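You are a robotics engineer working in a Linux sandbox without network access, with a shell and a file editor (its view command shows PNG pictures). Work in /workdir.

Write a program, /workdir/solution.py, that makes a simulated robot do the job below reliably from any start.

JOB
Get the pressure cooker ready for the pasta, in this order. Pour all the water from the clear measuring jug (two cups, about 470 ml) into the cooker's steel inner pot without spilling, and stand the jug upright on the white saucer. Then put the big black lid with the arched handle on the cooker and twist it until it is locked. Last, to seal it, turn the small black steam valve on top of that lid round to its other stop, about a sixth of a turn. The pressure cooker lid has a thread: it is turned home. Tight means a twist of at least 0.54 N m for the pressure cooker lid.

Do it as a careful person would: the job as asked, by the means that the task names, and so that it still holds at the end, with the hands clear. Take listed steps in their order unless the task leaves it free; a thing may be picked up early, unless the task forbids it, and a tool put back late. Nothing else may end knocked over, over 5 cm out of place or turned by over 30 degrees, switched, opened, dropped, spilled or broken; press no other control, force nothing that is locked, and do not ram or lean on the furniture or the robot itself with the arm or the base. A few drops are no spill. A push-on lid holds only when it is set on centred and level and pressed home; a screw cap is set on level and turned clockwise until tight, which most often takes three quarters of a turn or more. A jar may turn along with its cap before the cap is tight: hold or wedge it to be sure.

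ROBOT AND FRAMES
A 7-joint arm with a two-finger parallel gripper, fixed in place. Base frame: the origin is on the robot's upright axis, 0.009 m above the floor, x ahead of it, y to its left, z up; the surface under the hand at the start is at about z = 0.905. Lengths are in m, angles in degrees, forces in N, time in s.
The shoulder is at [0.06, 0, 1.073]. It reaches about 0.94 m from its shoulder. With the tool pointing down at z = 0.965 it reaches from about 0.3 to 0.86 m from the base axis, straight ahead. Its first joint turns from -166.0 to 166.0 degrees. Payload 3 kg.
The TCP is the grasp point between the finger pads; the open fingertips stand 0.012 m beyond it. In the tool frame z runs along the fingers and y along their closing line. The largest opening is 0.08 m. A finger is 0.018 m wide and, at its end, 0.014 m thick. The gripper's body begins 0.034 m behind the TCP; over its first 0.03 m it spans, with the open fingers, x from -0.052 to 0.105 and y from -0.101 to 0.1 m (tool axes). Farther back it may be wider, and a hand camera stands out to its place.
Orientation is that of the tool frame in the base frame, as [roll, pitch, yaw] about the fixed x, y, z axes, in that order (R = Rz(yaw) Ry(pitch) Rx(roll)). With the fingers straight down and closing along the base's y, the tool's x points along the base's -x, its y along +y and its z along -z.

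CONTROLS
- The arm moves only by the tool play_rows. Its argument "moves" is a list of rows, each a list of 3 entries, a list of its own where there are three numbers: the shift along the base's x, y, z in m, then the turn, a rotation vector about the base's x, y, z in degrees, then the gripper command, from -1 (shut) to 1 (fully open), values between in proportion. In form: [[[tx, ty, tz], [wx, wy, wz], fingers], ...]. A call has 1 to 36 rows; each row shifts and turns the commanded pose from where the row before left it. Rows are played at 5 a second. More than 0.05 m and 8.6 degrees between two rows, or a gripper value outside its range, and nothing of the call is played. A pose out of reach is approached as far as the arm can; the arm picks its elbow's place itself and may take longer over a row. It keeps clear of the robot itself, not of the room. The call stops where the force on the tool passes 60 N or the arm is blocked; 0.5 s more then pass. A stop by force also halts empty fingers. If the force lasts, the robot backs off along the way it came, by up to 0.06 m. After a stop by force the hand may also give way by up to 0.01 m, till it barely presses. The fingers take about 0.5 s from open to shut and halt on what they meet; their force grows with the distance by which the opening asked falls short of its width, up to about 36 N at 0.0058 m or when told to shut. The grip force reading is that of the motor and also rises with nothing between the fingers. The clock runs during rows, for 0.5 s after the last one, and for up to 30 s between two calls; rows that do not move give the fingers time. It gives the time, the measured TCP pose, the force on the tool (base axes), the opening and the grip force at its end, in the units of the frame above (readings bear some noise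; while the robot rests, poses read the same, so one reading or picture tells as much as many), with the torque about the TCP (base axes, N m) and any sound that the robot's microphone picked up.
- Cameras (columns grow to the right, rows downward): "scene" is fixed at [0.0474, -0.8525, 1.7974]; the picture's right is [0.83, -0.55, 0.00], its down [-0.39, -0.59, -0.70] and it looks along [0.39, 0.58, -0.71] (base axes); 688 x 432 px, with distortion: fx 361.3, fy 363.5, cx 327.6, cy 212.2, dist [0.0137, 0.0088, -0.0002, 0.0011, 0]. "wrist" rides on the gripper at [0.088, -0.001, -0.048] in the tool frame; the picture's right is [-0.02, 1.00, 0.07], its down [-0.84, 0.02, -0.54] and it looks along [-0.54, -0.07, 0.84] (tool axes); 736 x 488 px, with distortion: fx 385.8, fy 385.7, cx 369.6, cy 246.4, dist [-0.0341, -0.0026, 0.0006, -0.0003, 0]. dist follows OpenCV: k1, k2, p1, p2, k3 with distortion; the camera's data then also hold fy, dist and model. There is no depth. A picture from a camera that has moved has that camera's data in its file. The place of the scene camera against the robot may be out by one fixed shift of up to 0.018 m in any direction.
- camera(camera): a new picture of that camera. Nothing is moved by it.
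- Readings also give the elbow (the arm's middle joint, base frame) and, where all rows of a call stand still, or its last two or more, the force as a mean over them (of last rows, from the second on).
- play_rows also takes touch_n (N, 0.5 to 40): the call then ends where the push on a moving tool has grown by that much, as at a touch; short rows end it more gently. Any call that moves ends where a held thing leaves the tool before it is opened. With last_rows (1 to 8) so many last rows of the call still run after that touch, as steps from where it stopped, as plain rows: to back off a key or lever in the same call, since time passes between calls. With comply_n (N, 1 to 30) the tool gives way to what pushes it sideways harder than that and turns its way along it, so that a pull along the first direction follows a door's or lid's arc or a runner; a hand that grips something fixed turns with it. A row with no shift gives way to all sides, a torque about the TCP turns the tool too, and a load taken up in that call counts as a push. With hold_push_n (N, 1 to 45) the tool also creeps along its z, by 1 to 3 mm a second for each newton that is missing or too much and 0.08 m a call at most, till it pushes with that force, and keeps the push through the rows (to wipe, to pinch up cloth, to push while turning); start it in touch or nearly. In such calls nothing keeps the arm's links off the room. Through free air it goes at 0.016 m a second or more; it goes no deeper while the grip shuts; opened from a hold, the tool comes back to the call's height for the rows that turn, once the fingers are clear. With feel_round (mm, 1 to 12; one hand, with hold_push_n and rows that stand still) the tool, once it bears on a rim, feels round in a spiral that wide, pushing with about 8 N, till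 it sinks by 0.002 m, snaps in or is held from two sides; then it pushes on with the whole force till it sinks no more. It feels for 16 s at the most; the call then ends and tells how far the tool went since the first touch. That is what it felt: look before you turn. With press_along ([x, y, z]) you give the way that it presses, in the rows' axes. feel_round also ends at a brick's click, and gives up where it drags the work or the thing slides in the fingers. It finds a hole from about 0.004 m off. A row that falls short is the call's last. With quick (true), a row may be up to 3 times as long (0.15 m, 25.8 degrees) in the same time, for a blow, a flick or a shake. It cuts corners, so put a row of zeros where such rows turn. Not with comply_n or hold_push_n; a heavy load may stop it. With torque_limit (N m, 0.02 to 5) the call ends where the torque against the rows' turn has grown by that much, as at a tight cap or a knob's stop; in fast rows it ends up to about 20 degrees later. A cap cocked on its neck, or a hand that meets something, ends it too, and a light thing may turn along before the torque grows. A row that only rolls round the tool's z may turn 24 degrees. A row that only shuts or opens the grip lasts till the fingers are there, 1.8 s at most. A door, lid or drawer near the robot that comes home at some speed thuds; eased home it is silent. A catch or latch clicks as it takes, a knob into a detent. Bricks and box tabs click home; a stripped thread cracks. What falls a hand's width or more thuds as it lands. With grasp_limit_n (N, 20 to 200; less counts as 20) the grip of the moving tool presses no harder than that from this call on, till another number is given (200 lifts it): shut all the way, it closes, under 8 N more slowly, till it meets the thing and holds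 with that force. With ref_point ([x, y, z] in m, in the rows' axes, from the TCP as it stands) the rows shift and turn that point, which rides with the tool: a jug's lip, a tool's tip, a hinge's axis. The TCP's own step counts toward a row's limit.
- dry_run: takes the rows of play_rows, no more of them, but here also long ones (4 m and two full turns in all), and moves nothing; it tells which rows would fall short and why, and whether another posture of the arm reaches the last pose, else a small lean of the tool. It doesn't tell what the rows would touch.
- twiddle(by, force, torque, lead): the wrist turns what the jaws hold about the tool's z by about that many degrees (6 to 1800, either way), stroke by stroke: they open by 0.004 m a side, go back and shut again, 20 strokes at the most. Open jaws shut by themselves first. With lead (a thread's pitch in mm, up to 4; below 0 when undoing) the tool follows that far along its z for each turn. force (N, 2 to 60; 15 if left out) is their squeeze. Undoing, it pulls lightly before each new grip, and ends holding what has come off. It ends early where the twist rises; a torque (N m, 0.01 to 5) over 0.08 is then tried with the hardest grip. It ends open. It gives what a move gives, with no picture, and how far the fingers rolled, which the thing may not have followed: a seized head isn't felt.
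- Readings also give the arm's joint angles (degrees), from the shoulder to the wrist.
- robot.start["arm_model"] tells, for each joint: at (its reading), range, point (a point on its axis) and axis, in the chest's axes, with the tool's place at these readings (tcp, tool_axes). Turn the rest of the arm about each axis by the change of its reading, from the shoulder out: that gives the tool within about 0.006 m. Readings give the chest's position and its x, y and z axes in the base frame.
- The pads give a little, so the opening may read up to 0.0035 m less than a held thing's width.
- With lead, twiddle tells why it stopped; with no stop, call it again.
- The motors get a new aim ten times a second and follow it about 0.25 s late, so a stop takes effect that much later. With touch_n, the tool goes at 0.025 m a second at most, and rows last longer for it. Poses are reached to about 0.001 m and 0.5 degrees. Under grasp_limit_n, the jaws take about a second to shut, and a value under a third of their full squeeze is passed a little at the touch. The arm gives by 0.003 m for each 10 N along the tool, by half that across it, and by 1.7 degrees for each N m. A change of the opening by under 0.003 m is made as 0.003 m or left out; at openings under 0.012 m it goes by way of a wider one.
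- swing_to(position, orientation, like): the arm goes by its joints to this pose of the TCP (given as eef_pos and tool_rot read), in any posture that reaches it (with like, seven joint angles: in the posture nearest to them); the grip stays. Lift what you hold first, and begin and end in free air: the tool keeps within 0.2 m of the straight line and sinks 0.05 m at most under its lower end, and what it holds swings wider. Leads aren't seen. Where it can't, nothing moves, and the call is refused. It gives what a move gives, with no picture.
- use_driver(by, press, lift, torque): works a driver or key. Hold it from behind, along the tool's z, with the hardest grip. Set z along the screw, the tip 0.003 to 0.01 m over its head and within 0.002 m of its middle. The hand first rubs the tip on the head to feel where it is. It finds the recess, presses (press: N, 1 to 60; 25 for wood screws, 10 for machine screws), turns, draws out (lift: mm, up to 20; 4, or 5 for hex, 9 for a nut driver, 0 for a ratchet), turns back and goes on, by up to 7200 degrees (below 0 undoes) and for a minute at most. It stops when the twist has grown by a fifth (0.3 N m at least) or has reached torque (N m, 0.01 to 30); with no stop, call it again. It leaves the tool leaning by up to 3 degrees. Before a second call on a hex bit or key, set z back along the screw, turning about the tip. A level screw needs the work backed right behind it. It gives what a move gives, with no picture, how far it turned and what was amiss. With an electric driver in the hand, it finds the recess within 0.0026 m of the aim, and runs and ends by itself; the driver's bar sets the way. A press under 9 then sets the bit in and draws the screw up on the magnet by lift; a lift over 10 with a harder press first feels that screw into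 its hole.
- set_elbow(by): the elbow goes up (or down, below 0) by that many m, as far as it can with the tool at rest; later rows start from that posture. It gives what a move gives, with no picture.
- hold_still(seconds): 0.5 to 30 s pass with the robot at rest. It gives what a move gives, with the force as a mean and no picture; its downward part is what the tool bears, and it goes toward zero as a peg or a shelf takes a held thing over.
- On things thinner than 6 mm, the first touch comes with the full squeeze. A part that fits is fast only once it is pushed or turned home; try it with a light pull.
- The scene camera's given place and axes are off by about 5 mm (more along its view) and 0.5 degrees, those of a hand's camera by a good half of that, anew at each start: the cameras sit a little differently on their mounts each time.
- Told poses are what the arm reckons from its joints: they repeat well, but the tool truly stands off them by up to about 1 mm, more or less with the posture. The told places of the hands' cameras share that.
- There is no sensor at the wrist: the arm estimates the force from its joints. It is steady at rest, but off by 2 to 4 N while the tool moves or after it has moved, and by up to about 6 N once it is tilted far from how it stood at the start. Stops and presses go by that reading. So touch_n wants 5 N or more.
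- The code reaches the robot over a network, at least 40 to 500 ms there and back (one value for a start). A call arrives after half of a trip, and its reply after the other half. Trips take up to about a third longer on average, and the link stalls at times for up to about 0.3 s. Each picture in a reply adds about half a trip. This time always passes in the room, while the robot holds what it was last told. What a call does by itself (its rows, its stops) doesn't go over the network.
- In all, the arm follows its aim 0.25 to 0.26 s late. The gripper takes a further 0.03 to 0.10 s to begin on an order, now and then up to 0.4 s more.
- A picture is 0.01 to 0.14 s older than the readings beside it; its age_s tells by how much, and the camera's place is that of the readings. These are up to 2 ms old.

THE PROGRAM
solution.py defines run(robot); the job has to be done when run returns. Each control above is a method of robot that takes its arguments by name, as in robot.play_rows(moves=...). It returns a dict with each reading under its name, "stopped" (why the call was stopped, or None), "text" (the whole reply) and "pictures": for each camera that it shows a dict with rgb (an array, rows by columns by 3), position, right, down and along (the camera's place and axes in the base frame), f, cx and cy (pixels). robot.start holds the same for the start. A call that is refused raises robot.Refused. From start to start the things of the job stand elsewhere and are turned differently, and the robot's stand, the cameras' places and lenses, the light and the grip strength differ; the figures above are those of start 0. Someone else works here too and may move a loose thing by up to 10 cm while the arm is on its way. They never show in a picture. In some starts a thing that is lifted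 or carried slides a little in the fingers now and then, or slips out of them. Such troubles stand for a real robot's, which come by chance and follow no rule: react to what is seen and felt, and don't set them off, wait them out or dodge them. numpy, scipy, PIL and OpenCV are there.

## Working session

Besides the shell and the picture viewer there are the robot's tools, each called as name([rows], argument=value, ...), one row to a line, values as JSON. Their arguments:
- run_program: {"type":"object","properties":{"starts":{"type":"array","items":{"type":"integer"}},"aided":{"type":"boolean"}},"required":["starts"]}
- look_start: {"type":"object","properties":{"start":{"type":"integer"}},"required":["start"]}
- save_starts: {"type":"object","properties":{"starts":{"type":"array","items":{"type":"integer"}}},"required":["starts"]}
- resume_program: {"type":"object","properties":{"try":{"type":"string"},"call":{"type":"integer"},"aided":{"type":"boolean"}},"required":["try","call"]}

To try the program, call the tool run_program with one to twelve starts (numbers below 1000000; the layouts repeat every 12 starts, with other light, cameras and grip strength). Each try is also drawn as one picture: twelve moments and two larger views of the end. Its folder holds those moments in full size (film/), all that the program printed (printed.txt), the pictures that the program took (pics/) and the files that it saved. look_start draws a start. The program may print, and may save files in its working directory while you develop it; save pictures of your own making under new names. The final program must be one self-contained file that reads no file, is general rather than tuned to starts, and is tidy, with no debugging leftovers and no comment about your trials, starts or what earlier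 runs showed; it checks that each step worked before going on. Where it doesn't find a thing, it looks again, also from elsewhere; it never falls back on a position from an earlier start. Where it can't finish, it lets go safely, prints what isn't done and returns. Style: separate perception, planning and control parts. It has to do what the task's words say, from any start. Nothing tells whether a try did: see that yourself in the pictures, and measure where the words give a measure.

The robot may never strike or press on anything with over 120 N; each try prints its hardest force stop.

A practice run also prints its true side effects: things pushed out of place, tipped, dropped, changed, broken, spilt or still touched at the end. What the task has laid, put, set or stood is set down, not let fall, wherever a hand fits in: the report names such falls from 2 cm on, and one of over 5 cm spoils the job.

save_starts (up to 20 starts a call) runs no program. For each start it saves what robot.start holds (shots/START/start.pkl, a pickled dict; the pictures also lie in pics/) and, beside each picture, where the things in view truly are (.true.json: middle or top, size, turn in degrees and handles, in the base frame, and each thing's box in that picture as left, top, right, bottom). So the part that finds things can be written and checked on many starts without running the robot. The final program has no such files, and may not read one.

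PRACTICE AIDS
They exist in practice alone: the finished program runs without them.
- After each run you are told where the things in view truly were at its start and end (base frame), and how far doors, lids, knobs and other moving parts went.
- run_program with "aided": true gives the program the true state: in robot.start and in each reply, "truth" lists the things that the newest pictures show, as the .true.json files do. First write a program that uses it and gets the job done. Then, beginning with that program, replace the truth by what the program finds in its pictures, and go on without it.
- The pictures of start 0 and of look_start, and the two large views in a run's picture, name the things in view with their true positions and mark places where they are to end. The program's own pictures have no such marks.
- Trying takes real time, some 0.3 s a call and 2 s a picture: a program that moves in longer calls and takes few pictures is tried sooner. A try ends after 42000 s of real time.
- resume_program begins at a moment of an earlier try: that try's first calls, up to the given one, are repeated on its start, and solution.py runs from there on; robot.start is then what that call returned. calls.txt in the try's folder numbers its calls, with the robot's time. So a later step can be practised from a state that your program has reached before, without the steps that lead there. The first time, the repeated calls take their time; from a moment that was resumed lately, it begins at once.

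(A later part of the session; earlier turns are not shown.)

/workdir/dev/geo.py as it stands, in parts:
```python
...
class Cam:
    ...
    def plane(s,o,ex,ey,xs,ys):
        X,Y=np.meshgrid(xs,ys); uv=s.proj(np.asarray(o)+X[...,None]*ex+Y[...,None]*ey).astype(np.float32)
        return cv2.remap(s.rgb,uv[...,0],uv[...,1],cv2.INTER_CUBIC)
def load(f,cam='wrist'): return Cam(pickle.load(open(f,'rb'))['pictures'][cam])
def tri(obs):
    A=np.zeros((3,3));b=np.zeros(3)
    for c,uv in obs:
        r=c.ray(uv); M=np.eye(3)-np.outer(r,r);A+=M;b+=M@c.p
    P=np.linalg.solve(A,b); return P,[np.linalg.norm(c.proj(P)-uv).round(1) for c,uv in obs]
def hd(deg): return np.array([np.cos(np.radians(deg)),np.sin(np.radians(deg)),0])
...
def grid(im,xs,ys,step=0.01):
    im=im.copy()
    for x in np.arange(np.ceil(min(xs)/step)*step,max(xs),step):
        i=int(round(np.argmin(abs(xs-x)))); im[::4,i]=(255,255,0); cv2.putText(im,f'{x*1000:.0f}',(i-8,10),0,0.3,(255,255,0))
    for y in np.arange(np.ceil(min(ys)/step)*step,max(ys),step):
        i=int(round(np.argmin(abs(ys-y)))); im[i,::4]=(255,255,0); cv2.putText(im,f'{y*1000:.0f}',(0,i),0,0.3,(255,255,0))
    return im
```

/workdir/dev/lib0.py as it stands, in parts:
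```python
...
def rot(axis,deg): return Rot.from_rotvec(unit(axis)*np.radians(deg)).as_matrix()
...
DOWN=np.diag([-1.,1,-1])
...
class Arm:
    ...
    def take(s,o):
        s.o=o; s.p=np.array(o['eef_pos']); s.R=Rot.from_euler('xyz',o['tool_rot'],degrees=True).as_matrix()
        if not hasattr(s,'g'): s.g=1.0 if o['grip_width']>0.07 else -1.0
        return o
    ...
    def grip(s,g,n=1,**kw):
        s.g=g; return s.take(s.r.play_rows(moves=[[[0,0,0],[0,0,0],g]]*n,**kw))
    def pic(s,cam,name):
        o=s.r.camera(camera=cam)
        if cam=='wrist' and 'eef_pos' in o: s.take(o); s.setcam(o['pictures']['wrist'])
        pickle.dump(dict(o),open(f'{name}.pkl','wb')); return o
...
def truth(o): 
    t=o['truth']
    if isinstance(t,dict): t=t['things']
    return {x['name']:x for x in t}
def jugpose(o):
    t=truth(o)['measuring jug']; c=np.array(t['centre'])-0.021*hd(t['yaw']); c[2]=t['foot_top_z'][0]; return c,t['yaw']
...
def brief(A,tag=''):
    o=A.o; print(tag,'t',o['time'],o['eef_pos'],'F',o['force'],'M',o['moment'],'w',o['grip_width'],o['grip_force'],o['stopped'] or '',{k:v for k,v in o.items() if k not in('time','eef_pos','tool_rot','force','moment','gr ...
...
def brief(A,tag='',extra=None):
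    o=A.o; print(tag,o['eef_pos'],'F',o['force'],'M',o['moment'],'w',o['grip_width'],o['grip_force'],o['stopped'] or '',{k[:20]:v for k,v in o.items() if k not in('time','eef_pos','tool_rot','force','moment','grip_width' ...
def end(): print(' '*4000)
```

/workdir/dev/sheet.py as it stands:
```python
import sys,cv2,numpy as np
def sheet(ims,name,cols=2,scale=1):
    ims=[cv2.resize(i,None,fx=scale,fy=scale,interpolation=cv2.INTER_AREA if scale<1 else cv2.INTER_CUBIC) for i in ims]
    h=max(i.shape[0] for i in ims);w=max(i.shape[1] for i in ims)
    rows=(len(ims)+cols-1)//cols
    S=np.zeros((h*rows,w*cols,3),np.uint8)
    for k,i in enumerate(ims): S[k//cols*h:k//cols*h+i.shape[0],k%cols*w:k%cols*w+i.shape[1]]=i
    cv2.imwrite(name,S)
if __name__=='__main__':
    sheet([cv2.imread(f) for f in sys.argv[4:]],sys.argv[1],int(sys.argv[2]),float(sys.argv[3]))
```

```bash
cd /workdir && cut -c1-200 $(ls -d runs/* | tail -1)/printed.txt
```

```text
GRASP h 0.088 0.128 30
at [0.5028, -0.0906, 1.0434] F [0.5, 1.1, 1.7] M [-0.01, -0.17, 0.03] w 0.04 0.0   
shut [0.503, -0.0905, 1.0433] F [1.4, 0.8, 1.7] M [0.09, -0.01, 0.05] w 0.0108 62.6   ([0.436, -0.094, 0.989], 3.0, 'tilt', 0, 0.916)
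lift [0.5033, -0.0903, 1.0515] F [0.5, 0.4, -2.4] M [-0.06, -0.39, -0.11] w 0.0108 62.4   ([0.439, -0.094, 0.993], 3.0, 'tilt', 3, 0.915)
lift [0.5031, -0.0906, 1.0574] F [0.7, -0.4, -2.2] M [0.09, -0.4, -0.23] w 0.0108 62.7   ([0.442, -0.094, 0.996], 3.0, 'tilt', 6, 0.915)
hold [0.5031, -0.0906, 1.0575] F [0.5, -0.5, -1.9] M [0.05, -0.4, -0.23] w 0.0108 62.9   ([0.442, -0.094, 0.996], 3.0, 'tilt', 6, 0.915)
GRASP h 0.094 0.118 0
at [0.5119, -0.0907, 1.0338] F [0.5, -1.1, 2.5] M [0.26, -0.1, 0.28] w 0.0397 0.0   
shut [0.5119, -0.0905, 1.034] F [-0.1, -1.1, 1.4] M [0.26, -0.3, 0.22] w 0.0111 62.7   ([0.439, -0.094, 0.989], 3.0, 'tilt', 0, 0.916)
lift [0.5125, -0.0904, 1.0388] F [0.2, -1.6, -5.3] M [0.18, -0.73, -0.07] w 0.0111 63.4   ([0.44, -0.094, 0.992], 3.0, 'tilt', 2, 0.917)
lift [0.5117, -0.0904, 1.0503] F [1.1, -0.9, -3.7] M [0.19, -0.48, -0.06] w 0.0111 63.1   ([0.439, -0.094, 1.005], 3.0, 'tilt', 0, 0.932)
lift [0.5122, -0.09, 1.059] F [0.6, -0.5, -4.6] M [0.02, -0.66, -0.1] w 0.0111 63.6   ([0.439, -0.094, 1.013], 3.0, 'tilt', 1, 0.94)
hold [0.5122, -0.09, 1.059] F [0.6, -0.5, -4.6] M [0.0, -0.63, -0.1] w 0.0111 63.3   ([0.44, -0.094, 1.013], 3.0, 'tilt', 1, 0.939)
GRASP h 0.094 0.11 20
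at [0.5124, -0.0889, 1.0254] F [2.1, 0.5, 1.2] M [0.1, 0.03, 0.0] w 0.04 0.1   
shut [0.5127, -0.0888, 1.0256] F [1.9, 2.0, 1.6] M [-0.2, 0.04, -0.06] w 0.0111 62.9   ([0.44, -0.092, 0.989], 3.0, 'tilt', 0, 0.916)
lift [0.5136, -0.089, 1.0333] F [-0.5, 0.5, -5.1] M [0.11, -0.82, 0.05] w 0.0111 62.7   ([0.441, -0.093, 0.996], 3.0, 'tilt', 0, 0.923)
lift [0.5132, -0.0899, 1.04] F [-0.3, 0.5, -5.1] M [0.13, -0.69, 0.12] w 0.0111 63.1   ([0.44, -0.093, 1.003], 3.0, 'tilt', 0, 0.931)
lift [0.5128, -0.0894, 1.0513] F [0.6, 1.2, -6.0] M [-0.03, -0.57, -0.03] w 0.0111 63.1   ([0.44, -0.094, 1.014], 4.0, 'tilt', 0, 0.941)
hold [0.5128, -0.0894, 1.0513] F [0.6, 1.2, -6.1] M [-0.02, -0.58, -0.04] w 0.0111 63.1   ([0.44, -0.094, 1.014], 4.0, 'tilt', 0, 0.94)
GRASP h 0.094 0.1 45
at [0.5145, -0.0895, 1.0165] F [-0.3, 0.9, 2.5] M [0.13, -0.17, 0.15] w 0.04 0.0   
shut [0.5141, -0.0895, 1.0164] F [-0.4, 1.5, 2.7] M [0.35, -0.2, 0.14] w 0.0111 62.6   ([0.441, -0.093, 0.989], 3.0, 'tilt', 1, 0.916)
lift [0.5141, -0.0899, 1.021] F [-0.3, 0.5, -5.5] M [0.21, -0.69, 0.02] w 0.0111 63.0   ([0.441, -0.093, 0.992], 3.0, 'tilt', 2, 0.916)
lift [0.5141, -0.0892, 1.032] F [0.5, 1.4, -5.9] M [-0.01, -0.61, 0.08] w 0.0111 63.0   ([0.441, -0.092, 1.005], 2.0, 'tilt', 1, 0.931)
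lift [0.5138, -0.0891, 1.0407] F [0.4, 1.3, -6.6] M [0.03, -0.54, 0.1] w 0.0111 62.6   ([0.441, -0.093, 1.013], 3.0, 'tilt', 1, 0.938)
hold [0.5138, -0.0891, 1.0407] F [0.4, 1.3, -6.7] M [0.01, -0.51, 0.06] w 0.0111 62.6   ([0.441, -0.093, 1.012], 3.0, 'tilt', 2, 0.937)
GRASP h 0.072 0.128 0
at [0.4928, -0.0901, 1.0452] F [0.9, 0.2, 2.3] M [0.01, -0.09, 0.05] w 0.04 0.1   
shut [0.4933, -0.0903, 1.0478] F [0.3, -0.8, 7.5] M [0.16, -0.01, -0.08] w 0.0105 63.2   ([0.439, -0.103, 0.995], 3.0, 'tilt', 10, 0.908)
lift [0.4928, -0.0889, 1.048] F [-0.9, -1.1, 1.8] M [0.21, -0.05, -0.05] w 0.0105 63.1   ([0.438, -0.102, 0.995], 3.0, 'tilt', 11, 0.908)
hold [0.4927, -0.0886, 1.0481] F [-0.5, 0.2, 1.8] M [0.34, -0.08, -0.13] w 0.0105 62.8   ([0.438, -0.102, 0.995], 3.0, 'tilt', 11, 0.908)
GRASP r 0.057 0.128 0
at [0.3943, -0.0655, 1.043] F [0.6, 0.3, 1.4] M [-0.1, 0.05, 0.25] w 0.0394 0.1   
shut [0.3945, -0.0657, 1.0459] F [-0.3, -1.5, 3.8] M [-0.74, -0.27, -0.09] w 0.0049 63.3   ([0.438, -0.105, 0.99], 27.0, 'tilt', 1, 0.915)
lift [0.3935, -0.0656, 1.0492] F [1.0, -2.0, 4.3] M [-0.63, -0.43, -0.15] w 0.0046 63.0   ([0.436, -0.103, 0.991], 27.0, 'tilt', 3, 0.915)
lift [0.3925, -0.0655, 1.0554] F [0.8, -1.8, -6.0] M [0.59, -0.09, -0.19] w 0.0046 62.9   ([0.434, -0.1, 0.995], 28.0, 'tilt', 6, 0.916)
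hold [0.3925, -0.0655, 1.0554] F [0.7, -1.8, -6.0] M [0.58, -0.07, -0.21] w 0.0046 62.9   ([0.434, -0.1, 0.995], 28.0, 'tilt', 6, 0.916)
                                                                                                                                                                                                        
```

```bash
cd /workdir && cat > dev/m2.py <<'E'
import sys,json; sys.path.insert(0,'dev')
from geo import *
def T(s):
    d={}
    for c in ('scene','wrist'):
        for t in json.load(open(f'shots/{s}/pics/000_{c}.true.json'))['things']: d[t['name']]=t
    return d
def room(s):
    t=T(s); o=np.array(t['inner pot']['centre']); o[2]=t['saucer']['foot_top_z'][0]
    v=np.array(t['steam valve']['pivot'])-o; a=np.degrees(np.arctan2(v[1],v[0]))+33.4
    return o,np.column_stack([hd(a),hd(a+90),Z]),a
def cam(s,n='scene'):
    c=load(f'shots/{s}/start.pkl',n); o,R,a=room(s); c.p=R.T@(c.p-o); c.R=c.R@R; return c
if __name__=='__main__':
    for s in range(12):
        o,R,a=room(s); t=T(s); f=lambda p:(R.T@(np.array(p)-o))[:2].round(3)
        print(s,round(a),'cooker yaw',round(t['inner pot']['yaw']-a),'shoulder',f([0.06,0,0]),'jug',f(t['measuring jug']['centre']),round(t['measuring jug']['yaw']-a),'saucer',f(t['saucer']['centre']),'valve',f(t['steam valve']['pivot']))
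    off=lambda s,u,v:(cam(s),(u-688*(s%2),v-432*(s%6//2)))
    print('cab left front',tri([off(0,405,59),off(3,1043,524),off(4,322,931),off(5,1148,969),off(10,320,952),off(2,366,498)]))
    print('cab corner',tri([off(0,540,122),off(3,1211,550),off(4,473,932),off(5,1260,979),off(10,468,959),off(2,492,546)]))
    print('kettle knob',tri([off(0,371,97),off(3,1046,543),off(4,281,981),off(5,1086,979),off(10,274,973)]))
    print('pasta flap',tri([off(0,331,313),(cam(0,'wrist'),(196,215))]))
E
python3 dev/m2.py
```

```text
0 -37 cooker yaw -46 shoulder [-0.516 -0.196] jug [-0.236 -0.309] 129 saucer [-0.153 -0.517] valve [ 0.367 -0.242]
1 8 cooker yaw -47 shoulder [-0.46  -0.228] jug [-0.167 -0.33 ] 77 saucer [-0.122 -0.515] valve [ 0.368 -0.243]
2 2 cooker yaw -47 shoulder [-0.491 -0.171] jug [-0.09 -0.3 ] 134 saucer [-0.246 -0.517] valve [ 0.368 -0.243]
3 0 cooker yaw -47 shoulder [-0.443 -0.171] jug [-0.145 -0.345] -21 saucer [-0.153 -0.516] valve [ 0.368 -0.242]
4 6 cooker yaw -46 shoulder [-0.466 -0.155] jug [-0.135 -0.303] -47 saucer [-0.126 -0.495] valve [ 0.368 -0.243]
5 3 cooker yaw -47 shoulder [-0.46  -0.087] jug [-0.22  -0.319] -173 saucer [-0.153 -0.516] valve [ 0.368 -0.243]
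6 -1 cooker yaw -47 shoulder [-0.459 -0.163] jug [-0.088 -0.287] 160 saucer [-0.125 -0.469] valve [ 0.368 -0.243]
7 0 cooker yaw -46 shoulder [-0.458 -0.167] jug [-0.067 -0.317] -5 saucer [-0.152 -0.499] valve [ 0.368 -0.243]
8 -45 cooker yaw -47 shoulder [-0.498 -0.202] jug [-0.129 -0.299] -59 saucer [-0.245 -0.511] valve [ 0.368 -0.243]
9 -2 cooker yaw -46 shoulder [-0.465 -0.203] jug [-0.086 -0.287] 5 saucer [-0.195 -0.488] valve [ 0.368 -0.242]
10 -41 cooker yaw -46 shoulder [-0.477 -0.151] jug [-0.144 -0.317] 108 saucer [-0.152 -0.516] valve [ 0.368 -0.243]
11 -41 cooker yaw -47 shoulder [-0.518 -0.129] jug [-0.181 -0.33 ] 193 saucer [-0.153 -0.517] valve [ 0.368 -0.242]
cab left front (array([0.118 , 0.0892, 0.4475]), [np.float64(18.3), np.float64(33.9), np.float64(14.8), np.float64(41.6), np.float64(16.5), np.float64(17.0)])
cab corner (array([ 0.4092, -0.1501,  0.4638]), [np.float64(3.3), np.float64(3.1), np.float64(10.0), np.float64(8.6), np.float64(14.8), np.float64(3.1)])
kettle knob (array([0.0473, 0.3315, 0.2572]), [np.float64(7.1), np.float64(3.6), np.float64(3.9), np.float64(3.2), np.float64(7.4)])
pasta flap (array([-0.0041, -0.4944,  0.254 ]), [np.float64(19.7), np.float64(51.8)])
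```

```bash
cd /workdir && cat > dev/m3.py <<'E'
import sys,json; sys.path.insert(0,'dev')
from m2 import *
xs=np.arange(-0.2,0.8,0.002);ys=np.arange(0.5,-0.5,-0.002)
ims=[grid(cam(s).plane([0,0,0.47],hd(0),hd(90),xs,ys),xs,ys,0.1) for s in (4,5,15)]
cv2.imwrite('dev/a.png',np.hstack(ims)[...,::-1])
E
python3 dev/m3.py
```

```text
(no output)
```

View /workdir/dev/a.png

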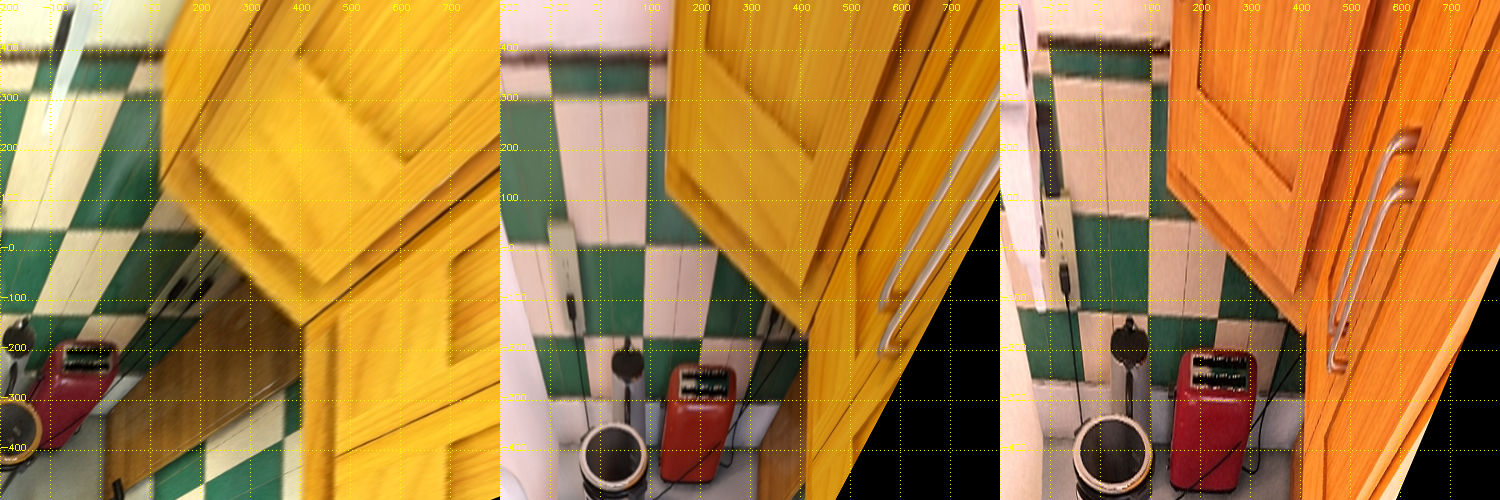

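```bash
cd /workdir && cat >> dev/lib0.py <<'E'
def az(v): return np.degrees(np.arctan2(v[1],v[0]))
def wrap(a,lo=-180): return (a-lo)%360+lo
def rv(Ra,Rb): return np.degrees(Rot.from_matrix(Rb@Ra.T).as_rotvec())
def follow(A,poses,step=0.03,turn=7,ease=True,**kw):
    P=[(A.p,A.R)]+list(poses)
    cost=np.array([max(np.linalg.norm(b[0]-a[0])/step,np.linalg.norm(rv(a[1],b[1]))/turn,1e-6) for a,b in zip(P,P[1:])])
    S=np.r_[0,np.cumsum(cost)]; n=int(np.ceil(S[-1]))
    w=np.ones(n) if not ease else np.r_[1/3,2/3,np.ones(max(n-2,0)),2/3,1/3]
    s=np.cumsum(w)/w.sum()*S[-1]; Q=[P[0]]
    for x in s:
        i=min(np.searchsorted(S,x,'right')-1,len(cost)-1); f=(x-S[i])/cost[i]; a,b=P[i],P[i+1]
        Q.append((a[0]+f*(b[0]-a[0]),Rot.from_rotvec(np.radians(f*rv(a[1],b[1]))).as_matrix()@a[1]))
    rows=[[list(b[0]-a[0]),list(rv(a[1],b[1])),A.g] for a,b in zip(Q,Q[1:])]
    for i in range(0,len(rows),36):
        o=A.take(A.r.play_rows(moves=rows[i:i+36],**kw))
        if o['stopped'] or 'out of reach' in o['text']: break
    return o
def tool(xaz,lean=0):
    """tool x toward azimuth xaz, fingers leaning toward it"""
    return rot(Z,xaz-180)@rot([0,1,0],lean)@DOWN
SH=np.array([0.06,0,1.073])
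def q(o): return o['joint angles']
E
cat > dev/e3.py <<'E'
def run(robot):
    A=Arm(robot); T=truth(robot.start)
    c,yaw=jugpose(A.o); zt=c[2]
    pot=np.array(T['inner pot']['centre']); pot[2]=T['inner pot']['foot_top_z'][1]
    sau=np.array(T['saucer']['centre']); sau[2]=zt
    g=c+hd(yaw)*0.094+Z*0.116; lean=3
    arm=az(g-SH); x0=180
    x1=arm+wrap(yaw+180-arm,45)
    print('xaz',x1,arm)
    def sweep(p0,p1,xa,xb,la,lb,n=12): return [(p0+(p1-p0)*f,tool(xa+(xb-xa)*f,la+(lb-la)*f)) for f in np.linspace(0,1,n+1)[1:]]
    A.g=0
    up=g.copy(); up[2]=zt+0.33
    follow(A,sweep(A.p,up,x0,x1,0,lean),0.045,8.5); brief(A,'up',q)
    R=tool(x1,lean)
    follow(A,[(g+Z*0.05,R)]); brief(A,'pre',q); robot.camera(camera='wrist')
    follow(A,[(g,R)],touch_n=10); brief(A,'at',q)
    A.grip(-1,2); brief(A,'shut',js); A.pic('wrist','shut')
    Rj=rot(Z,yaw); G=(Rj.T@(A.p-c),Rj.T@A.R)
    def hand(anchor,at,yaw,tilt):
        Rj=rot(Z,yaw)@rot([0,1,0],-tilt); return (at+Rj@(G[0]-anchor),Rj@G[1])
    toe=np.array([-0.052,0,0]); lip=np.array([-0.06,0,0.145]); t0=c+Rj@toe
    carry=20
    follow(A,[hand(toe,t0+Z*0.001,yaw,t) for t in np.linspace(0,carry,6)],0.008,3); brief(A,'tipped',js)
    follow(A,[hand(toe,t0+Z*0.015,yaw,carry)],0.005); brief(A,'lifted',js); A.pic('wrist','lifted')
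    A.take(robot.hold_still(seconds=5)); brief(A,'hold',js)
    if A.o['grip_width']<0.005: return end()
    head=az(pot-SH)-80; u=hd(head); yawp=head+360-180
    ang=np.radians(np.arange(0,360,10)); body=np.array([[(0.052+0.008*f)*np.cos(a),(0.052+0.008*f)*np.sin(a),0.145*f] for a in ang for f in np.linspace(0,1,30)])
    def lipat(t):
        at=pot-u*np.interp(t,[55,95],[0.055,0.03]); P=at+(body-lip)@(rot(Z,yawp)@rot([0,1,0],-t)).T
        near=np.linalg.norm((P-pot)[:,:2],axis=1)<0.14
        return at+Z*(pot[2]+0.02-P[near,2].min())
    pe,Re=hand(lip,lipat(carry),yawp,carry)
    hi=A.p.copy(); hi[2]=pe[2]+0.01
    follow(A,[(hi,A.R)],0.02); brief(A,'high',js); print(q(A.o))
    follow(A,sweep(hi,pe,x1,head+360,lean-carry,lean-carry),0.025,6); brief(A,'over',js); print(q(A.o))
    A.pic('wrist','over'); robot.camera(camera='scene')
    last=carry
    for t,rate in ((50,3),(65,1),(80,1),(95,1),(108,2)):
        follow(A,[hand(lip,lipat(x),yawp,x) for x in np.linspace(last,t,8)],0.01,rate,ease=False); last=t; brief(A,t,js); print(q(A.o))
        A.pic('wrist',f'p{t}'); robot.camera(camera='scene')
    A.take(robot.hold_still(seconds=2)); print(A.o['text'])
    follow(A,[hand(lip,lipat(x),yawp,x) for x in np.linspace(last,0,20)],0.03,6); brief(A,'back',js)
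    xs=az(sau-SH)+340; ps,Rs=hand(np.zeros(3),sau+Z*0.035,xs-180,0)
    follow(A,sweep(A.p,np.r_[ps[:2],A.p[2]],head+360,xs,lean,lean),0.03,7); brief(A,'oversaucer',q)
    follow(A,[(ps,Rs)]); brief(A,'low',js); A.pic('wrist','low')
    follow(A,[(ps-Z*0.04,Rs)],0.002,ease=False,touch_n=6); brief(A,'set',js)
    A.grip(0,2); brief(A,'open',js)
    follow(A,[(A.p+Z*0.15,A.R)]); brief(A,'clear',js); A.pic('wrist','clear')
    end()
E
cat dev/lib0.py dev/e3.py > solution.py; cat > dev/last <<'E'
#!/bin/bash
for d in $(ls -d /workdir/runs/* | tail -${1:-1}); do echo "== $d"; cut -c1-${2:-220} $d/printed.txt | grep -v '^ *$'; done
E
chmod +x dev/last
```

```text
(no output)
```

run_program(starts=[0,9], aided=true)

```text
start 0: the program ran to its end; ended at 74 s after 38 calls; force stops 0; side effects: none; picture: runs/006_start0/film.png
truly, at the start (base frame, m): measuring jug middle [0.216, -0.258, 0.977], turned 92.0 degrees; inner pot middle [0.59, -0.153, 1.06], turned -83.0 degrees; saucer middle [0.157, -0.474, 0.915], turned -128.0 degrees; pressure cooker middle [0.586, -0.153, 1.02], turned -83.0 degrees; steam valve middle [0.736, -0.563, 0.975], turned to 0.0 degrees (shut 0.0, open 60.0); open pasta box front flap middle [0.295, -0.567, 1.112], turned to 125.0 degrees (shut 0.0, open 185.0); open pasta box back flap middle [0.276, -0.633, 1.112], turned to 115.0 degrees (shut 0.0, open 185.0); plus key middle [0.477, -0.206, 1.07], slid to -0.0 (shut 0.0, open 0.002); warm key middle [0.474, -0.2, 1.035], slid to -0.0 (shut 0.0, open 0.002); minus key middle [0.468, -0.127, 1.07], slid to -0.0 (shut 0.0, open 0.002); open pasta box middle [0.285, -0.602, 0.997], turned 164.0 degrees; saute key middle [0.466, -0.167, 1.035], slid to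 -0.0 (shut 0.0, open 0.002)
truly, at the end (base frame, m): measuring jug middle [0.162, -0.448, 0.991], turned 82.0 degrees; inner pot middle [0.59, -0.153, 1.06], turned -83.0 degrees; saucer middle [0.157, -0.475, 0.915], turned -129.0 degrees; pressure cooker middle [0.586, -0.153, 1.02], turned -83.0 degrees; steam valve middle [0.736, -0.563, 0.975], turned to 0.0 degrees (shut 0.0, open 60.0); open pasta box front flap middle [0.295, -0.567, 1.112], turned to 125.0 degrees (shut 0.0, open 185.0); open pasta box back flap middle [0.276, -0.633, 1.112], turned to 115.0 degrees (shut 0.0, open 185.0); open pasta box middle [0.285, -0.602, 0.997], turned 164.0 degrees; small black bowl middle [0.008, -0.574, 0.936], turned -172.0 degrees; plus key middle [0.477, -0.206, 1.07], slid to -0.0 (shut 0.0, open 0.002); warm key middle [0.474, -0.2, 1.035], slid to -0.0 (shut 0.0, open 0.002); saute key middle [0.466, -0.167, 1.035], slid to -0.0 (shut 0.0, open 0.002); start key middle [0.469, -0.186, 1.009], slid to -0.0 (shut 0.0, open 0.002); minus key middle [0.468, -0.127, 1.07], slid to -0.0 (shut 0.0, open 0.002); pressure key middle [0.466, -0.133, 1.035], slid to -0.0 (shut 0.0, open 0.002); stop key middle [0.465, -0.147, 1.009], slid to -0.0 (shut 0.0, open 0.002)
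truly, parts that move: steam valve turns from 0 (shut) to 60 (open) degrees: 0 at the start, 0 to 0 on the way, 0 at the end; open pasta box front flap turns from 0 (shut) to 185 (open) degrees: 125 at the start, 125 to 125 on the way, 125 at the end; open pasta box back flap turns from 0 (shut) to 185 (open) degrees: 115 at the start, 115 to 115 on the way, 115 at the end; plus key slides from 0 (shut) to 2 (open) mm: -0 at the start, -0 to -0 on the way, -0 at the end; warm key slides from 0 (shut) to 2 (open) mm: -0 at the start, -0 to -0 on the way, -0 at the end; minus key slides from 0 (shut) to 2 (open) mm: -0 at the start, -0 to -0 on the way, -0 at the end; saute key slides from 0 (shut) to 2 (open) mm: -0 at the start, -0 to -0 on the way, -0 at the end; pressure key slides from 0 (shut) to 2 (open) mm: -0 at the start, -0 to -0 on the way, -0 at the end

start 9: the program ran to its end; ended at 20 s after 10 calls; force stops 0; side effects: none; picture: runs/006_start9/film.png
truly, at the start (base frame, m): measuring jug middle [0.436, -0.094, 0.989], turned 3.0 degrees; inner pot middle [0.53, 0.191, 1.071], turned -48.0 degrees; saucer middle [0.322, -0.292, 0.926], turned 161.0 degrees; pressure cooker middle [0.527, 0.189, 1.031], turned -48.0 degrees; steam valve middle [0.887, -0.059, 0.986], turned to 0.0 degrees (shut 0.0, open 60.0); minus key middle [0.415, 0.141, 1.081], slid to -0.0 (shut 0.0, open 0.002); plus key middle [0.469, 0.083, 1.081], slid to -0.0 (shut 0.0, open 0.002); pressure key middle [0.418, 0.135, 1.047], slid to -0.0 (shut 0.0, open 0.002); saute key middle [0.437, 0.108, 1.047], slid to -0.0 (shut 0.0, open 0.002); warm key middle [0.463, 0.086, 1.047], slid to -0.0 (shut 0.0, open 0.002); stop key middle [0.425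, 0.123, 1.021], slid to -0.0 (shut 0.0, open 0.002); start key middle [0.451, 0.094, 1.021], slid to -0.0 (shut 0.0, open 0.002)
truly, at the end (base frame, m): measuring jug middle [0.442, -0.099, 0.989], turned -5.0 degrees; inner pot middle [0.53, 0.191, 1.071], turned -48.0 degrees; saucer middle [0.322, -0.292, 0.926], turned 161.0 degrees; pressure cooker middle [0.527, 0.189, 1.031], turned -48.0 degrees; steam valve middle [0.887, -0.059, 0.986], turned to 0.0 degrees (shut 0.0, open 60.0); red measuring cup middle [0.646, -0.123, 0.947], turned -155.0 degrees; open pasta box front flap middle [0.556, -0.339, 1.123], turned to 125.0 degrees (shut 0.0, open 185.0); open pasta box middle [0.55, -0.375, 1.009], turned 171.0 degrees; open pasta box back flap middle [0.545, -0.407, 1.123], turned to 115.0 degrees (shut 0.0, open 185.0); small black bowl middle [0.283, -0.433, 0.947], turned -109.0 degrees; water bottle cap middle [0.783, -0.372, 1.117], turned -62.0 degrees; blue water bottle middle [0.783, -0.372, 1.015], turned -62.0 degrees
truly, parts that move: steam valve turns from 0 (shut) to 60 (open) degrees: 0 at the start, 0 to 0 on the way, 0 at the end; minus key slides from 0 (shut) to 2 (open) mm: -0 at the start, -0 to -0 on the way, -0 at the end; plus key slides from 0 (shut) to 2 (open) mm: -0 at the start, -0 to -0 on the way, -0 at the end; pressure key slides from 0 (shut) to 2 (open) mm: -0 at the start, -0 to -0 on the way, -0 at the end; saute key slides from 0 (shut) to 2 (open) mm: -0 at the start, -0 to -0 on the way, -0 at the end; warm key slides from 0 (shut) to 2 (open) mm: -0 at the start, -0 to -0 on the way, -0 at the end; stop key slides from 0 (shut) to 2 (open) mm: -0 at the start, -0 to -0 on the way, -0 at the end; start key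 slides from 0 (shut) to 2 (open) mm: -0 at the start, -0 to -0 on the way, -0 at the end
```

```bash
cd /workdir && dev/last 2
```

```text
== /workdir/runs/006_start0
xaz 272.0 -50.332007459998
up [0.2133, -0.1853, 1.2349] F [-1.7, 0.7, 0.0] M [0.03, -0.25, 0.08] w 0.0399 0.0   [-12.1, -63.7, -17.9, 140.3, -19.1, 100.3, -116.3]
pre [0.2135, -0.1852, 1.0716] F [-1.8, 1.1, 1.2] M [-0.06, -0.18, 0.2] w 0.0399 0.1   [-13.5, -72.4, -28.8, 165.8, -30.2, 83.9, -112.0]
at [0.2133, -0.1848, 1.021] F [-1.0, 1.9, 1.7] M [-0.11, 0.0, 0.17] w 0.0399 0.0   [-16.1, -71.5, -33.6, 172.4, -35.3, 76.9, -111.8]
shut [0.2133, -0.1847, 1.0209] F [-3.0, 2.4, 2.3] M [0.21, -0.14, -0.05] w 0.0109 35.8   ([0.216, -0.258, 0.977], 92.0, 'tilt', 0, 0.905)
tipped [0.215, -0.2326, 1.0635] F [-0.9, 1.9, -3.8] M [0.1, 0.03, -0.1] w 0.0109 36.1   ([0.217, -0.286, 0.997], 92.0, 'tilt', 21, 0.9)
lifted [0.2149, -0.2329, 1.0799] F [0.1, 0.2, -5.9] M [0.39, 0.09, -0.05] w 0.0109 35.7   ([0.217, -0.283, 1.011], 92.0, 'tilt', 23, 0.912)
hold [0.215, -0.233, 1.0798] F [0.0, 0.2, -5.9] M [0.37, 0.09, -0.02] w 0.0109 35.8   ([0.217, -0.282, 1.01], 92.0, 'tilt', 24, 0.911)
high [0.2153, -0.2328, 1.327] F [-2.1, -0.5, -5.2] M [0.4, -0.14, 0.02] w 0.0109 35.8   ([0.217, -0.28, 1.256], 92.0, 'tilt', 26, 1.155)
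[0.2, -47.8, -32.8, 111.1, -9.7, 118.4, -118.2]
over [0.6111, 0.0553, 1.3153] F [-0.3, 0.3, -4.4] M [0.25, -0.1, 0.01] w 0.0109 36.2   ([0.606, 0.01, 1.244], 84.0, 'tilt', 26, 1.143)
[13.4, 0.1, -14.1, 84.0, 16.9, 94.1, -83.2]
50 [0.6089, 0.0213, 1.3201] F [-0.3, 0.5, -4.7] M [-0.02, 0.2, -0.17] w 0.0109 36.0   ([0.609, 0.017, 1.235], 84.0, 'tilt', 56, 1.127)
[6.7, -1.5, -20.5, 92.2, 46.0, 94.9, -95.8]
65 [0.6039, -0.013, 1.3189] F [0.1, 1.1, -1.8] M [-0.28, 0.21, -0.27] w 0.0109 36.1   ([0.606, 0.005, 1.236], 83.0, 'tilt', 71, 1.136)
[2.6, 0.4, -24.6, 95.2, 60.0, 101.3, -102.2]
80 [0.6004, -0.0587, 1.3155] F [-0.2, 0.5, -0.6] M [-0.19, 0.28, -0.12] w 0.0109 36.4   ([0.604, -0.019, 1.24], 85.0, 'tilt', 87, 1.155)
[-2.8, 5.3, -28.1, 96.6, 73.9, 111.7, -107.6]
95 [0.5952, -0.1078, 1.3141] F [-0.7, 1.2, -1.5] M [-0.23, 0.22, -0.31] w 0.0109 36.6   ([0.602, -0.051, 1.251], -98.0, 'tilt', 101, 1.157)
[-9.1, 11.4, -29.6, 97.1, 87.0, 122.8, -109.2]
108 [0.5905, -0.143, 1.3126] F [-0.2, 0.7, -0.3] M [-0.29, 0.4, -0.28] w 0.0109 35.7   ([0.598, -0.074, 1.264], -96.0, 'tilt', 114, 1.16)
[-13.9, 15.9, -28.6, 98.8, 98.6, 130.8, -107.0]
time: 53.8
eef_pos: [0.5906, -0.1433, 1.3121]
tool_rot: [0.8, 75.2, 84.6]
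force: [0.4, 1.0, 0.0]
mean force: [0.32, 1.07, -0.03]
moment: [-0.28, 0.43, -0.24]
grip_width: 0.0109
grip_force: 36.0
joint angles: [-14.0, 16.0, -28.6, 98.7, 98.5, 130.9, -107.1]
elbow: [0.202, -0.076, 1.357]
chest position: [-0.0, -0.0001, 1.073]
chest axes: [[1.0, 0.0, 0.0], [0.0, 1.0, 0.0], [0.0, 0.0, 1.0]]
back [0.6119, 0.0561, 1.2729] F [0.0, 1.2, -2.7] M [-0.04, -0.06, 0.07] w 0.0109 36.2   ([0.605, -0.011, 1.221], 84.0, 'tilt', 7, 1.14)
oversaucer [0.171, -0.382, 1.2725] F [-0.6, 0.6, -0.6] M [0.08, 0.02, 0.09] w 0.0109 36.4   [-2.6, -48.7, -42.1, 116.2, -33.8, 100.6, -122.7]
low [0.1713, -0.3795, 1.0562] F [-0.7, 1.2, -0.9] M [0.07, -0.11, 0.1] w 0.0109 35.9   ([0.162, -0.447, 1.005], 82.0, 'tilt', 6, 0.924)
set [0.1714, -0.3801, 1.0415] F [-2.2, 0.3, -1.2] M [0.29, -0.25, 0.18] w 0.0109 35.4 stopped in row 11: the force on the tool changed by as much as was asked; the commanded pose now lies on the row's line, as far along 
open [0.1712, -0.3802, 1.0418] F [-1.3, 0.8, 0.5] M [-0.01, -0.12, 0.12] w 0.0399 0.1   ([0.162, -0.448, 0.991], 82.0, 'tilt', 5, 0.911)
clear [0.171, -0.3807, 1.1921] F [-0.6, 1.5, 0.5] M [-0.08, -0.05, 0.01] w 0.0399 0.1   ([0.162, -0.448, 0.991], 82.0, 'tilt', 5, 0.911)
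== /workdir/runs/006_start9
xaz 183.0 -11.35895150049295
up [0.5094, -0.091, 1.2458] F [0.0, 1.3, 0.8] M [-0.09, 0.08, 0.1] w 0.04 0.1   [11.3, -17.0, -18.8, 109.5, -5.7, 89.6, -9.3]
pre [0.5075, -0.0897, 1.0819] F [0.4, -0.9, 1.4] M [0.18, -0.07, 0.02] w 0.04 0.0   [9.9, -15.5, -19.6, 132.4, -6.5, 65.2, -9.3]
at [0.5099, -0.0905, 1.032] F [0.6, 0.3, 1.4] M [0.1, -0.06, 0.01] w 0.04 0.1   [9.7, -11.8, -20.2, 136.6, -5.8, 57.4, -10.0]
shut [0.5097, -0.0905, 1.0318] F [0.2, -0.3, 1.4] M [-0.01, -0.36, -0.08] w 0.0111 63.1   ([0.436, -0.094, 0.989], 3.0, 'tilt', 0, 0.916)
tipped [0.462, -0.0931, 1.0748] F [0.2, -1.6, -5.6] M [0.06, -0.36, -0.03] w 0.0111 63.0   ([0.408, -0.095, 1.008], 3.0, 'tilt', 21, 0.912)
lifted [0.4604, -0.0931, 1.0919] F [-0.1, -0.2, 0.9] M [0.04, 0.08, 0.01] w 0.0 48.1 stopped in row 6: the held thing left the tool; the commanded pose is now the measured one {'stopped in row 6': 'the held thing left th
hold [0.4604, -0.0931, 1.0919] F [0.3, -0.2, 1.0] M [0.0, 0.12, 0.07] w 0.0 47.5   ([0.442, -0.099, 0.989], -5.0, 'tilt', 0, 0.916)
```

```bash
cd /workdir && ls runs/006_start0/pics/*.png | xargs -n1 basename | tr '\n' ' '; python3 dev/sheet.py dev/a.png 4 0.55 $(ls runs/006_start0/pics/*.png | tail -n +3 | sed '6d')
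```

```text
000_scene.png 000_wrist.png 004_wrist.png 007_wrist.png 011_wrist.png 017_wrist.png 018_scene.png 020_wrist.png 021_scene.png 023_wrist.png 024_scene.png 026_wrist.png 027_scene.png 029_wrist.png 030_scene.png 032_wrist.png 033_scene.png 040_wrist.png 045_wrist.png 
```

View /workdir/dev/a.png

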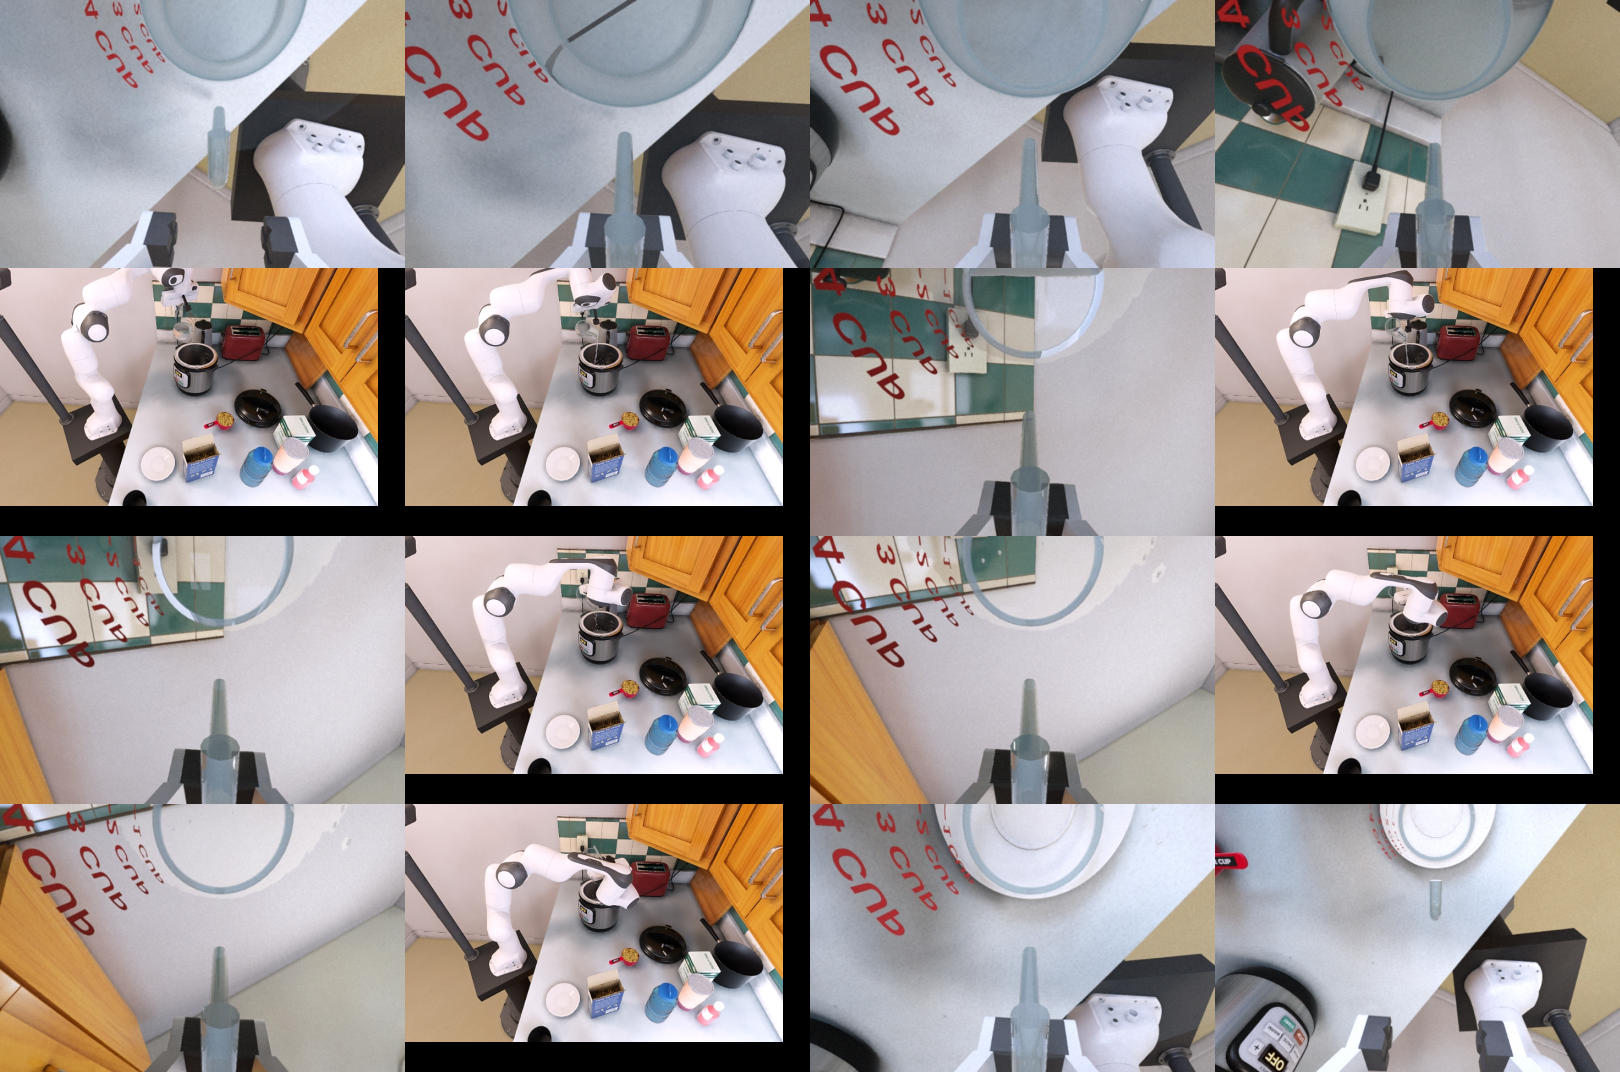

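```bash
cd /workdir && cat >> dev/lib0.py <<'E'
def ls(o):
    T=truth(o); t=T.get('pressure cooker lid'); c=T.get('inner pot'); v=T.get('steam valve')
    return (t and (t['centre'],t['yaw'],t['tilt'],t['foot_top_z'][0]), c and (c['centre'][:2],c['yaw']), v and v['now'])
def brief(A,tag='',extra=None):
    o=A.o; print(tag,o['eef_pos'],round(az(A.R[:,0]),1),'F',o['force'],'M',o['moment'],'w',o['grip_width'],extra(o) if extra else '',{k[:20]:str(v)[:150] for k,v in o.items() if k not in('time','eef_pos','tool_rot','force','moment','grip_width','grip_force','joint angles','stopped','text','pictures','truth','elbow','chest position','chest axes','arm_model','mean force') and 'joints allow' not in k} or '')
E
cat > dev/e4.py <<'E'
def run(robot):
    A=Arm(robot); T=truth(robot.start)
    zt=T['saucer']['foot_top_z'][0]
    pot=np.array(T['inner pot']['centre']); pot[2]=T['inner pot']['foot_top_z'][1]
    v=np.array(T['steam valve']['pivot']); a=az(v-SH)+4
    p=SH+hd(a)*0.66; p[2]=zt+0.3
    follow(A,[(p+Z*0.05-hd(a)*0.08,tool(180+a,-10)),(p,tool(180+a,-10))]); o=A.pic('wrist','l0')
    L=truth(o)['pressure cooker lid']; c=np.array(L['centre']); c[2]=zt; xa=wrap(L['yaw']-90,0)
    R=tool(xa,-22); g=c+Z*0.098
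    A.g=0.6
    follow(A,[(g-R[:,2]*0.06,R)]); brief(A,'pre',q); A.pic('wrist','l1')
    follow(A,[(g,R)],touch_n=10); brief(A,'at',q)
    A.grip(-1,2); brief(A,'shut',ls); print(A.o['grip_force']); A.pic('wrist','l2')
    follow(A,[(g+Z*0.05-hd(a)*0.01,R)],0.008); brief(A,'lift',ls); A.pic('wrist','l3')
    if A.o['stopped']: return end()
    follow(A,[(g+Z*0.10-hd(a)*0.05,R),(g+Z*0.27-hd(a)*0.11,R),(pot+Z*(0.098+0.04),R)],0.02); A.pic('wrist','l4'); A.pic('scene','s4')
    follow(A,[(pot+Z*(0.098+0.01),R)],0.01); brief(A,'over',ls); A.pic('scene','s5')
    follow(A,[(pot+Z*(0.098-0.04),R)],0.002,ease=False,touch_n=12); brief(A,'set',ls); A.pic('scene','s6')
    A.grip(0.6,2); brief(A,'open',ls)
    follow(A,[(A.p+Z*0.02,R),(A.p+Z*0.02,tool(xa+180)@np.eye(3))][:1]+[(A.p+Z*0.05,tool(xa))]); A.pic('wrist','l5'); brief(A,'up',ls)
    L=truth(A.o)['pressure cooker lid']; c=np.array(L['centre'])-Z*0.054
    follow(A,[(c+Z*0.098,tool(xa))],touch_n=10); A.grip(-1,2); brief(A,'shut',ls)
    for k in range(14):
        A.take(robot.play_rows(moves=[[[0,0,0],[0,0,-2],-1]]*5,hold_push_n=8,torque_limit=1.0)); brief(A,k,ls)
        if A.o['stopped'] or abs(A.o['moment'][2])>1.3: break
    A.pic('scene','s7')
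    end()
E
cat dev/lib0.py dev/e4.py > solution.py
```

```text
(no output)
```

run_program(starts=[7], aided=true)

```text
start 7: the program ran to its end; ended at 40 s after 26 calls; force stops 0; side effects: cooker lid is still touched; picture: runs/007_start7/film.png
truly, at the start (base frame, m): measuring jug middle [0.451, -0.15, 0.99], turned -5.0 degrees; inner pot middle [0.518, 0.167, 1.073], turned -46.0 degrees; saucer middle [0.366, -0.332, 0.927], turned -176.0 degrees; pressure cooker middle [0.515, 0.164, 1.033], turned -46.0 degrees; steam valve middle [0.881, -0.074, 0.988], turned to 0.0 degrees (shut 0.0, open 60.0); plus key middle [0.459, 0.057, 1.082], slid to -0.0 (shut 0.0, open 0.002); minus key middle [0.405, 0.114, 1.082], slid to -0.0 (shut 0.0, open 0.002); warm key middle [0.454, 0.06, 1.048], slid to -0.0 (shut 0.0, open 0.002); saute key middle [0.428, 0.081, 1.048], slid to -0.0 (shut 0.0, open 0.002); pressure key middle [0.408, 0.108, 1.048], slid to -0.0 (shut 0.0, open 0.002); start key middle [0.442, 0.068, 1.022], slid to -0.0 (shut 0.0, open 0.002); stop key middle [0.415, 0.096, 1.022], slid to -0.0 (shut 0.0, open 0.002)
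truly, at the end (base frame, m): measuring jug middle [0.451, -0.15, 0.99], turned -5.0 degrees; saucer middle [0.366, -0.332, 0.927], turned -176.0 degrees; pressure cooker middle [0.515, 0.164, 1.033], turned -46.0 degrees; steam valve middle [0.49, 0.105, 1.209], turned to 0.0 degrees (shut 0.0, open 60.0); pressure cooker lid middle [0.518, 0.167, 1.193], turned -151.0 degrees; plus key middle [0.46, 0.057, 1.082], slid to -0.0 (shut 0.0, open 0.002); minus key middle [0.405, 0.114, 1.082], slid to -0.0 (shut 0.0, open 0.002); warm key middle [0.454, 0.06, 1.048], slid to -0.0 (shut 0.0, open 0.002); saute key middle [0.428, 0.081, 1.048], slid to -0.0 (shut 0.0, open 0.002); pressure key middle [0.408, 0.108, 1.048], slid to -0.0 (shut 0.0, open 0.002); start key middle [0.442, 0.068, 1.022], slid to -0.0 (shut 0.0, open 0.002); stop key middle [0.415, 0.096, 1.022], slid to -0.0 (shut 0.0, open 0.002); kettle middle [0.566, 0.492, 1.031], turned -91.0 degrees; kettle switch middle [0.469, 0.471, 0.955], turned to 0.0 degrees (shut 0.0, open 14.0); red measuring cup middle [0.642, -0.144, 0.948], turned -153.0 degrees
truly, parts that move: steam valve turns from 0 (shut) to 60 (open) degrees: 0 at the start, 0 to 0 on the way, 0 at the end; plus key slides from 0 (shut) to 2 (open) mm: -0 at the start, -0 to -0 on the way, -0 at the end; minus key slides from 0 (shut) to 2 (open) mm: -0 at the start, -0 to -0 on the way, -0 at the end; warm key slides from 0 (shut) to 2 (open) mm: -0 at the start, -0 to -0 on the way, -0 at the end; saute key slides from 0 (shut) to 2 (open) mm: -0 at the start, -0 to -0 on the way, -0 at the end; pressure key slides from 0 (shut) to 2 (open) mm: -0 at the start, -0 to -0 on the way, -0 at the end; start key slides from 0 (shut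) to 2 (open) mm: -0 at the start, -0 to -0 on the way, -0 at the end; stop key slides from 0 (shut) to 2 (open) mm: -0 at the start, -0 to -0 on the way, -0 at the end
```

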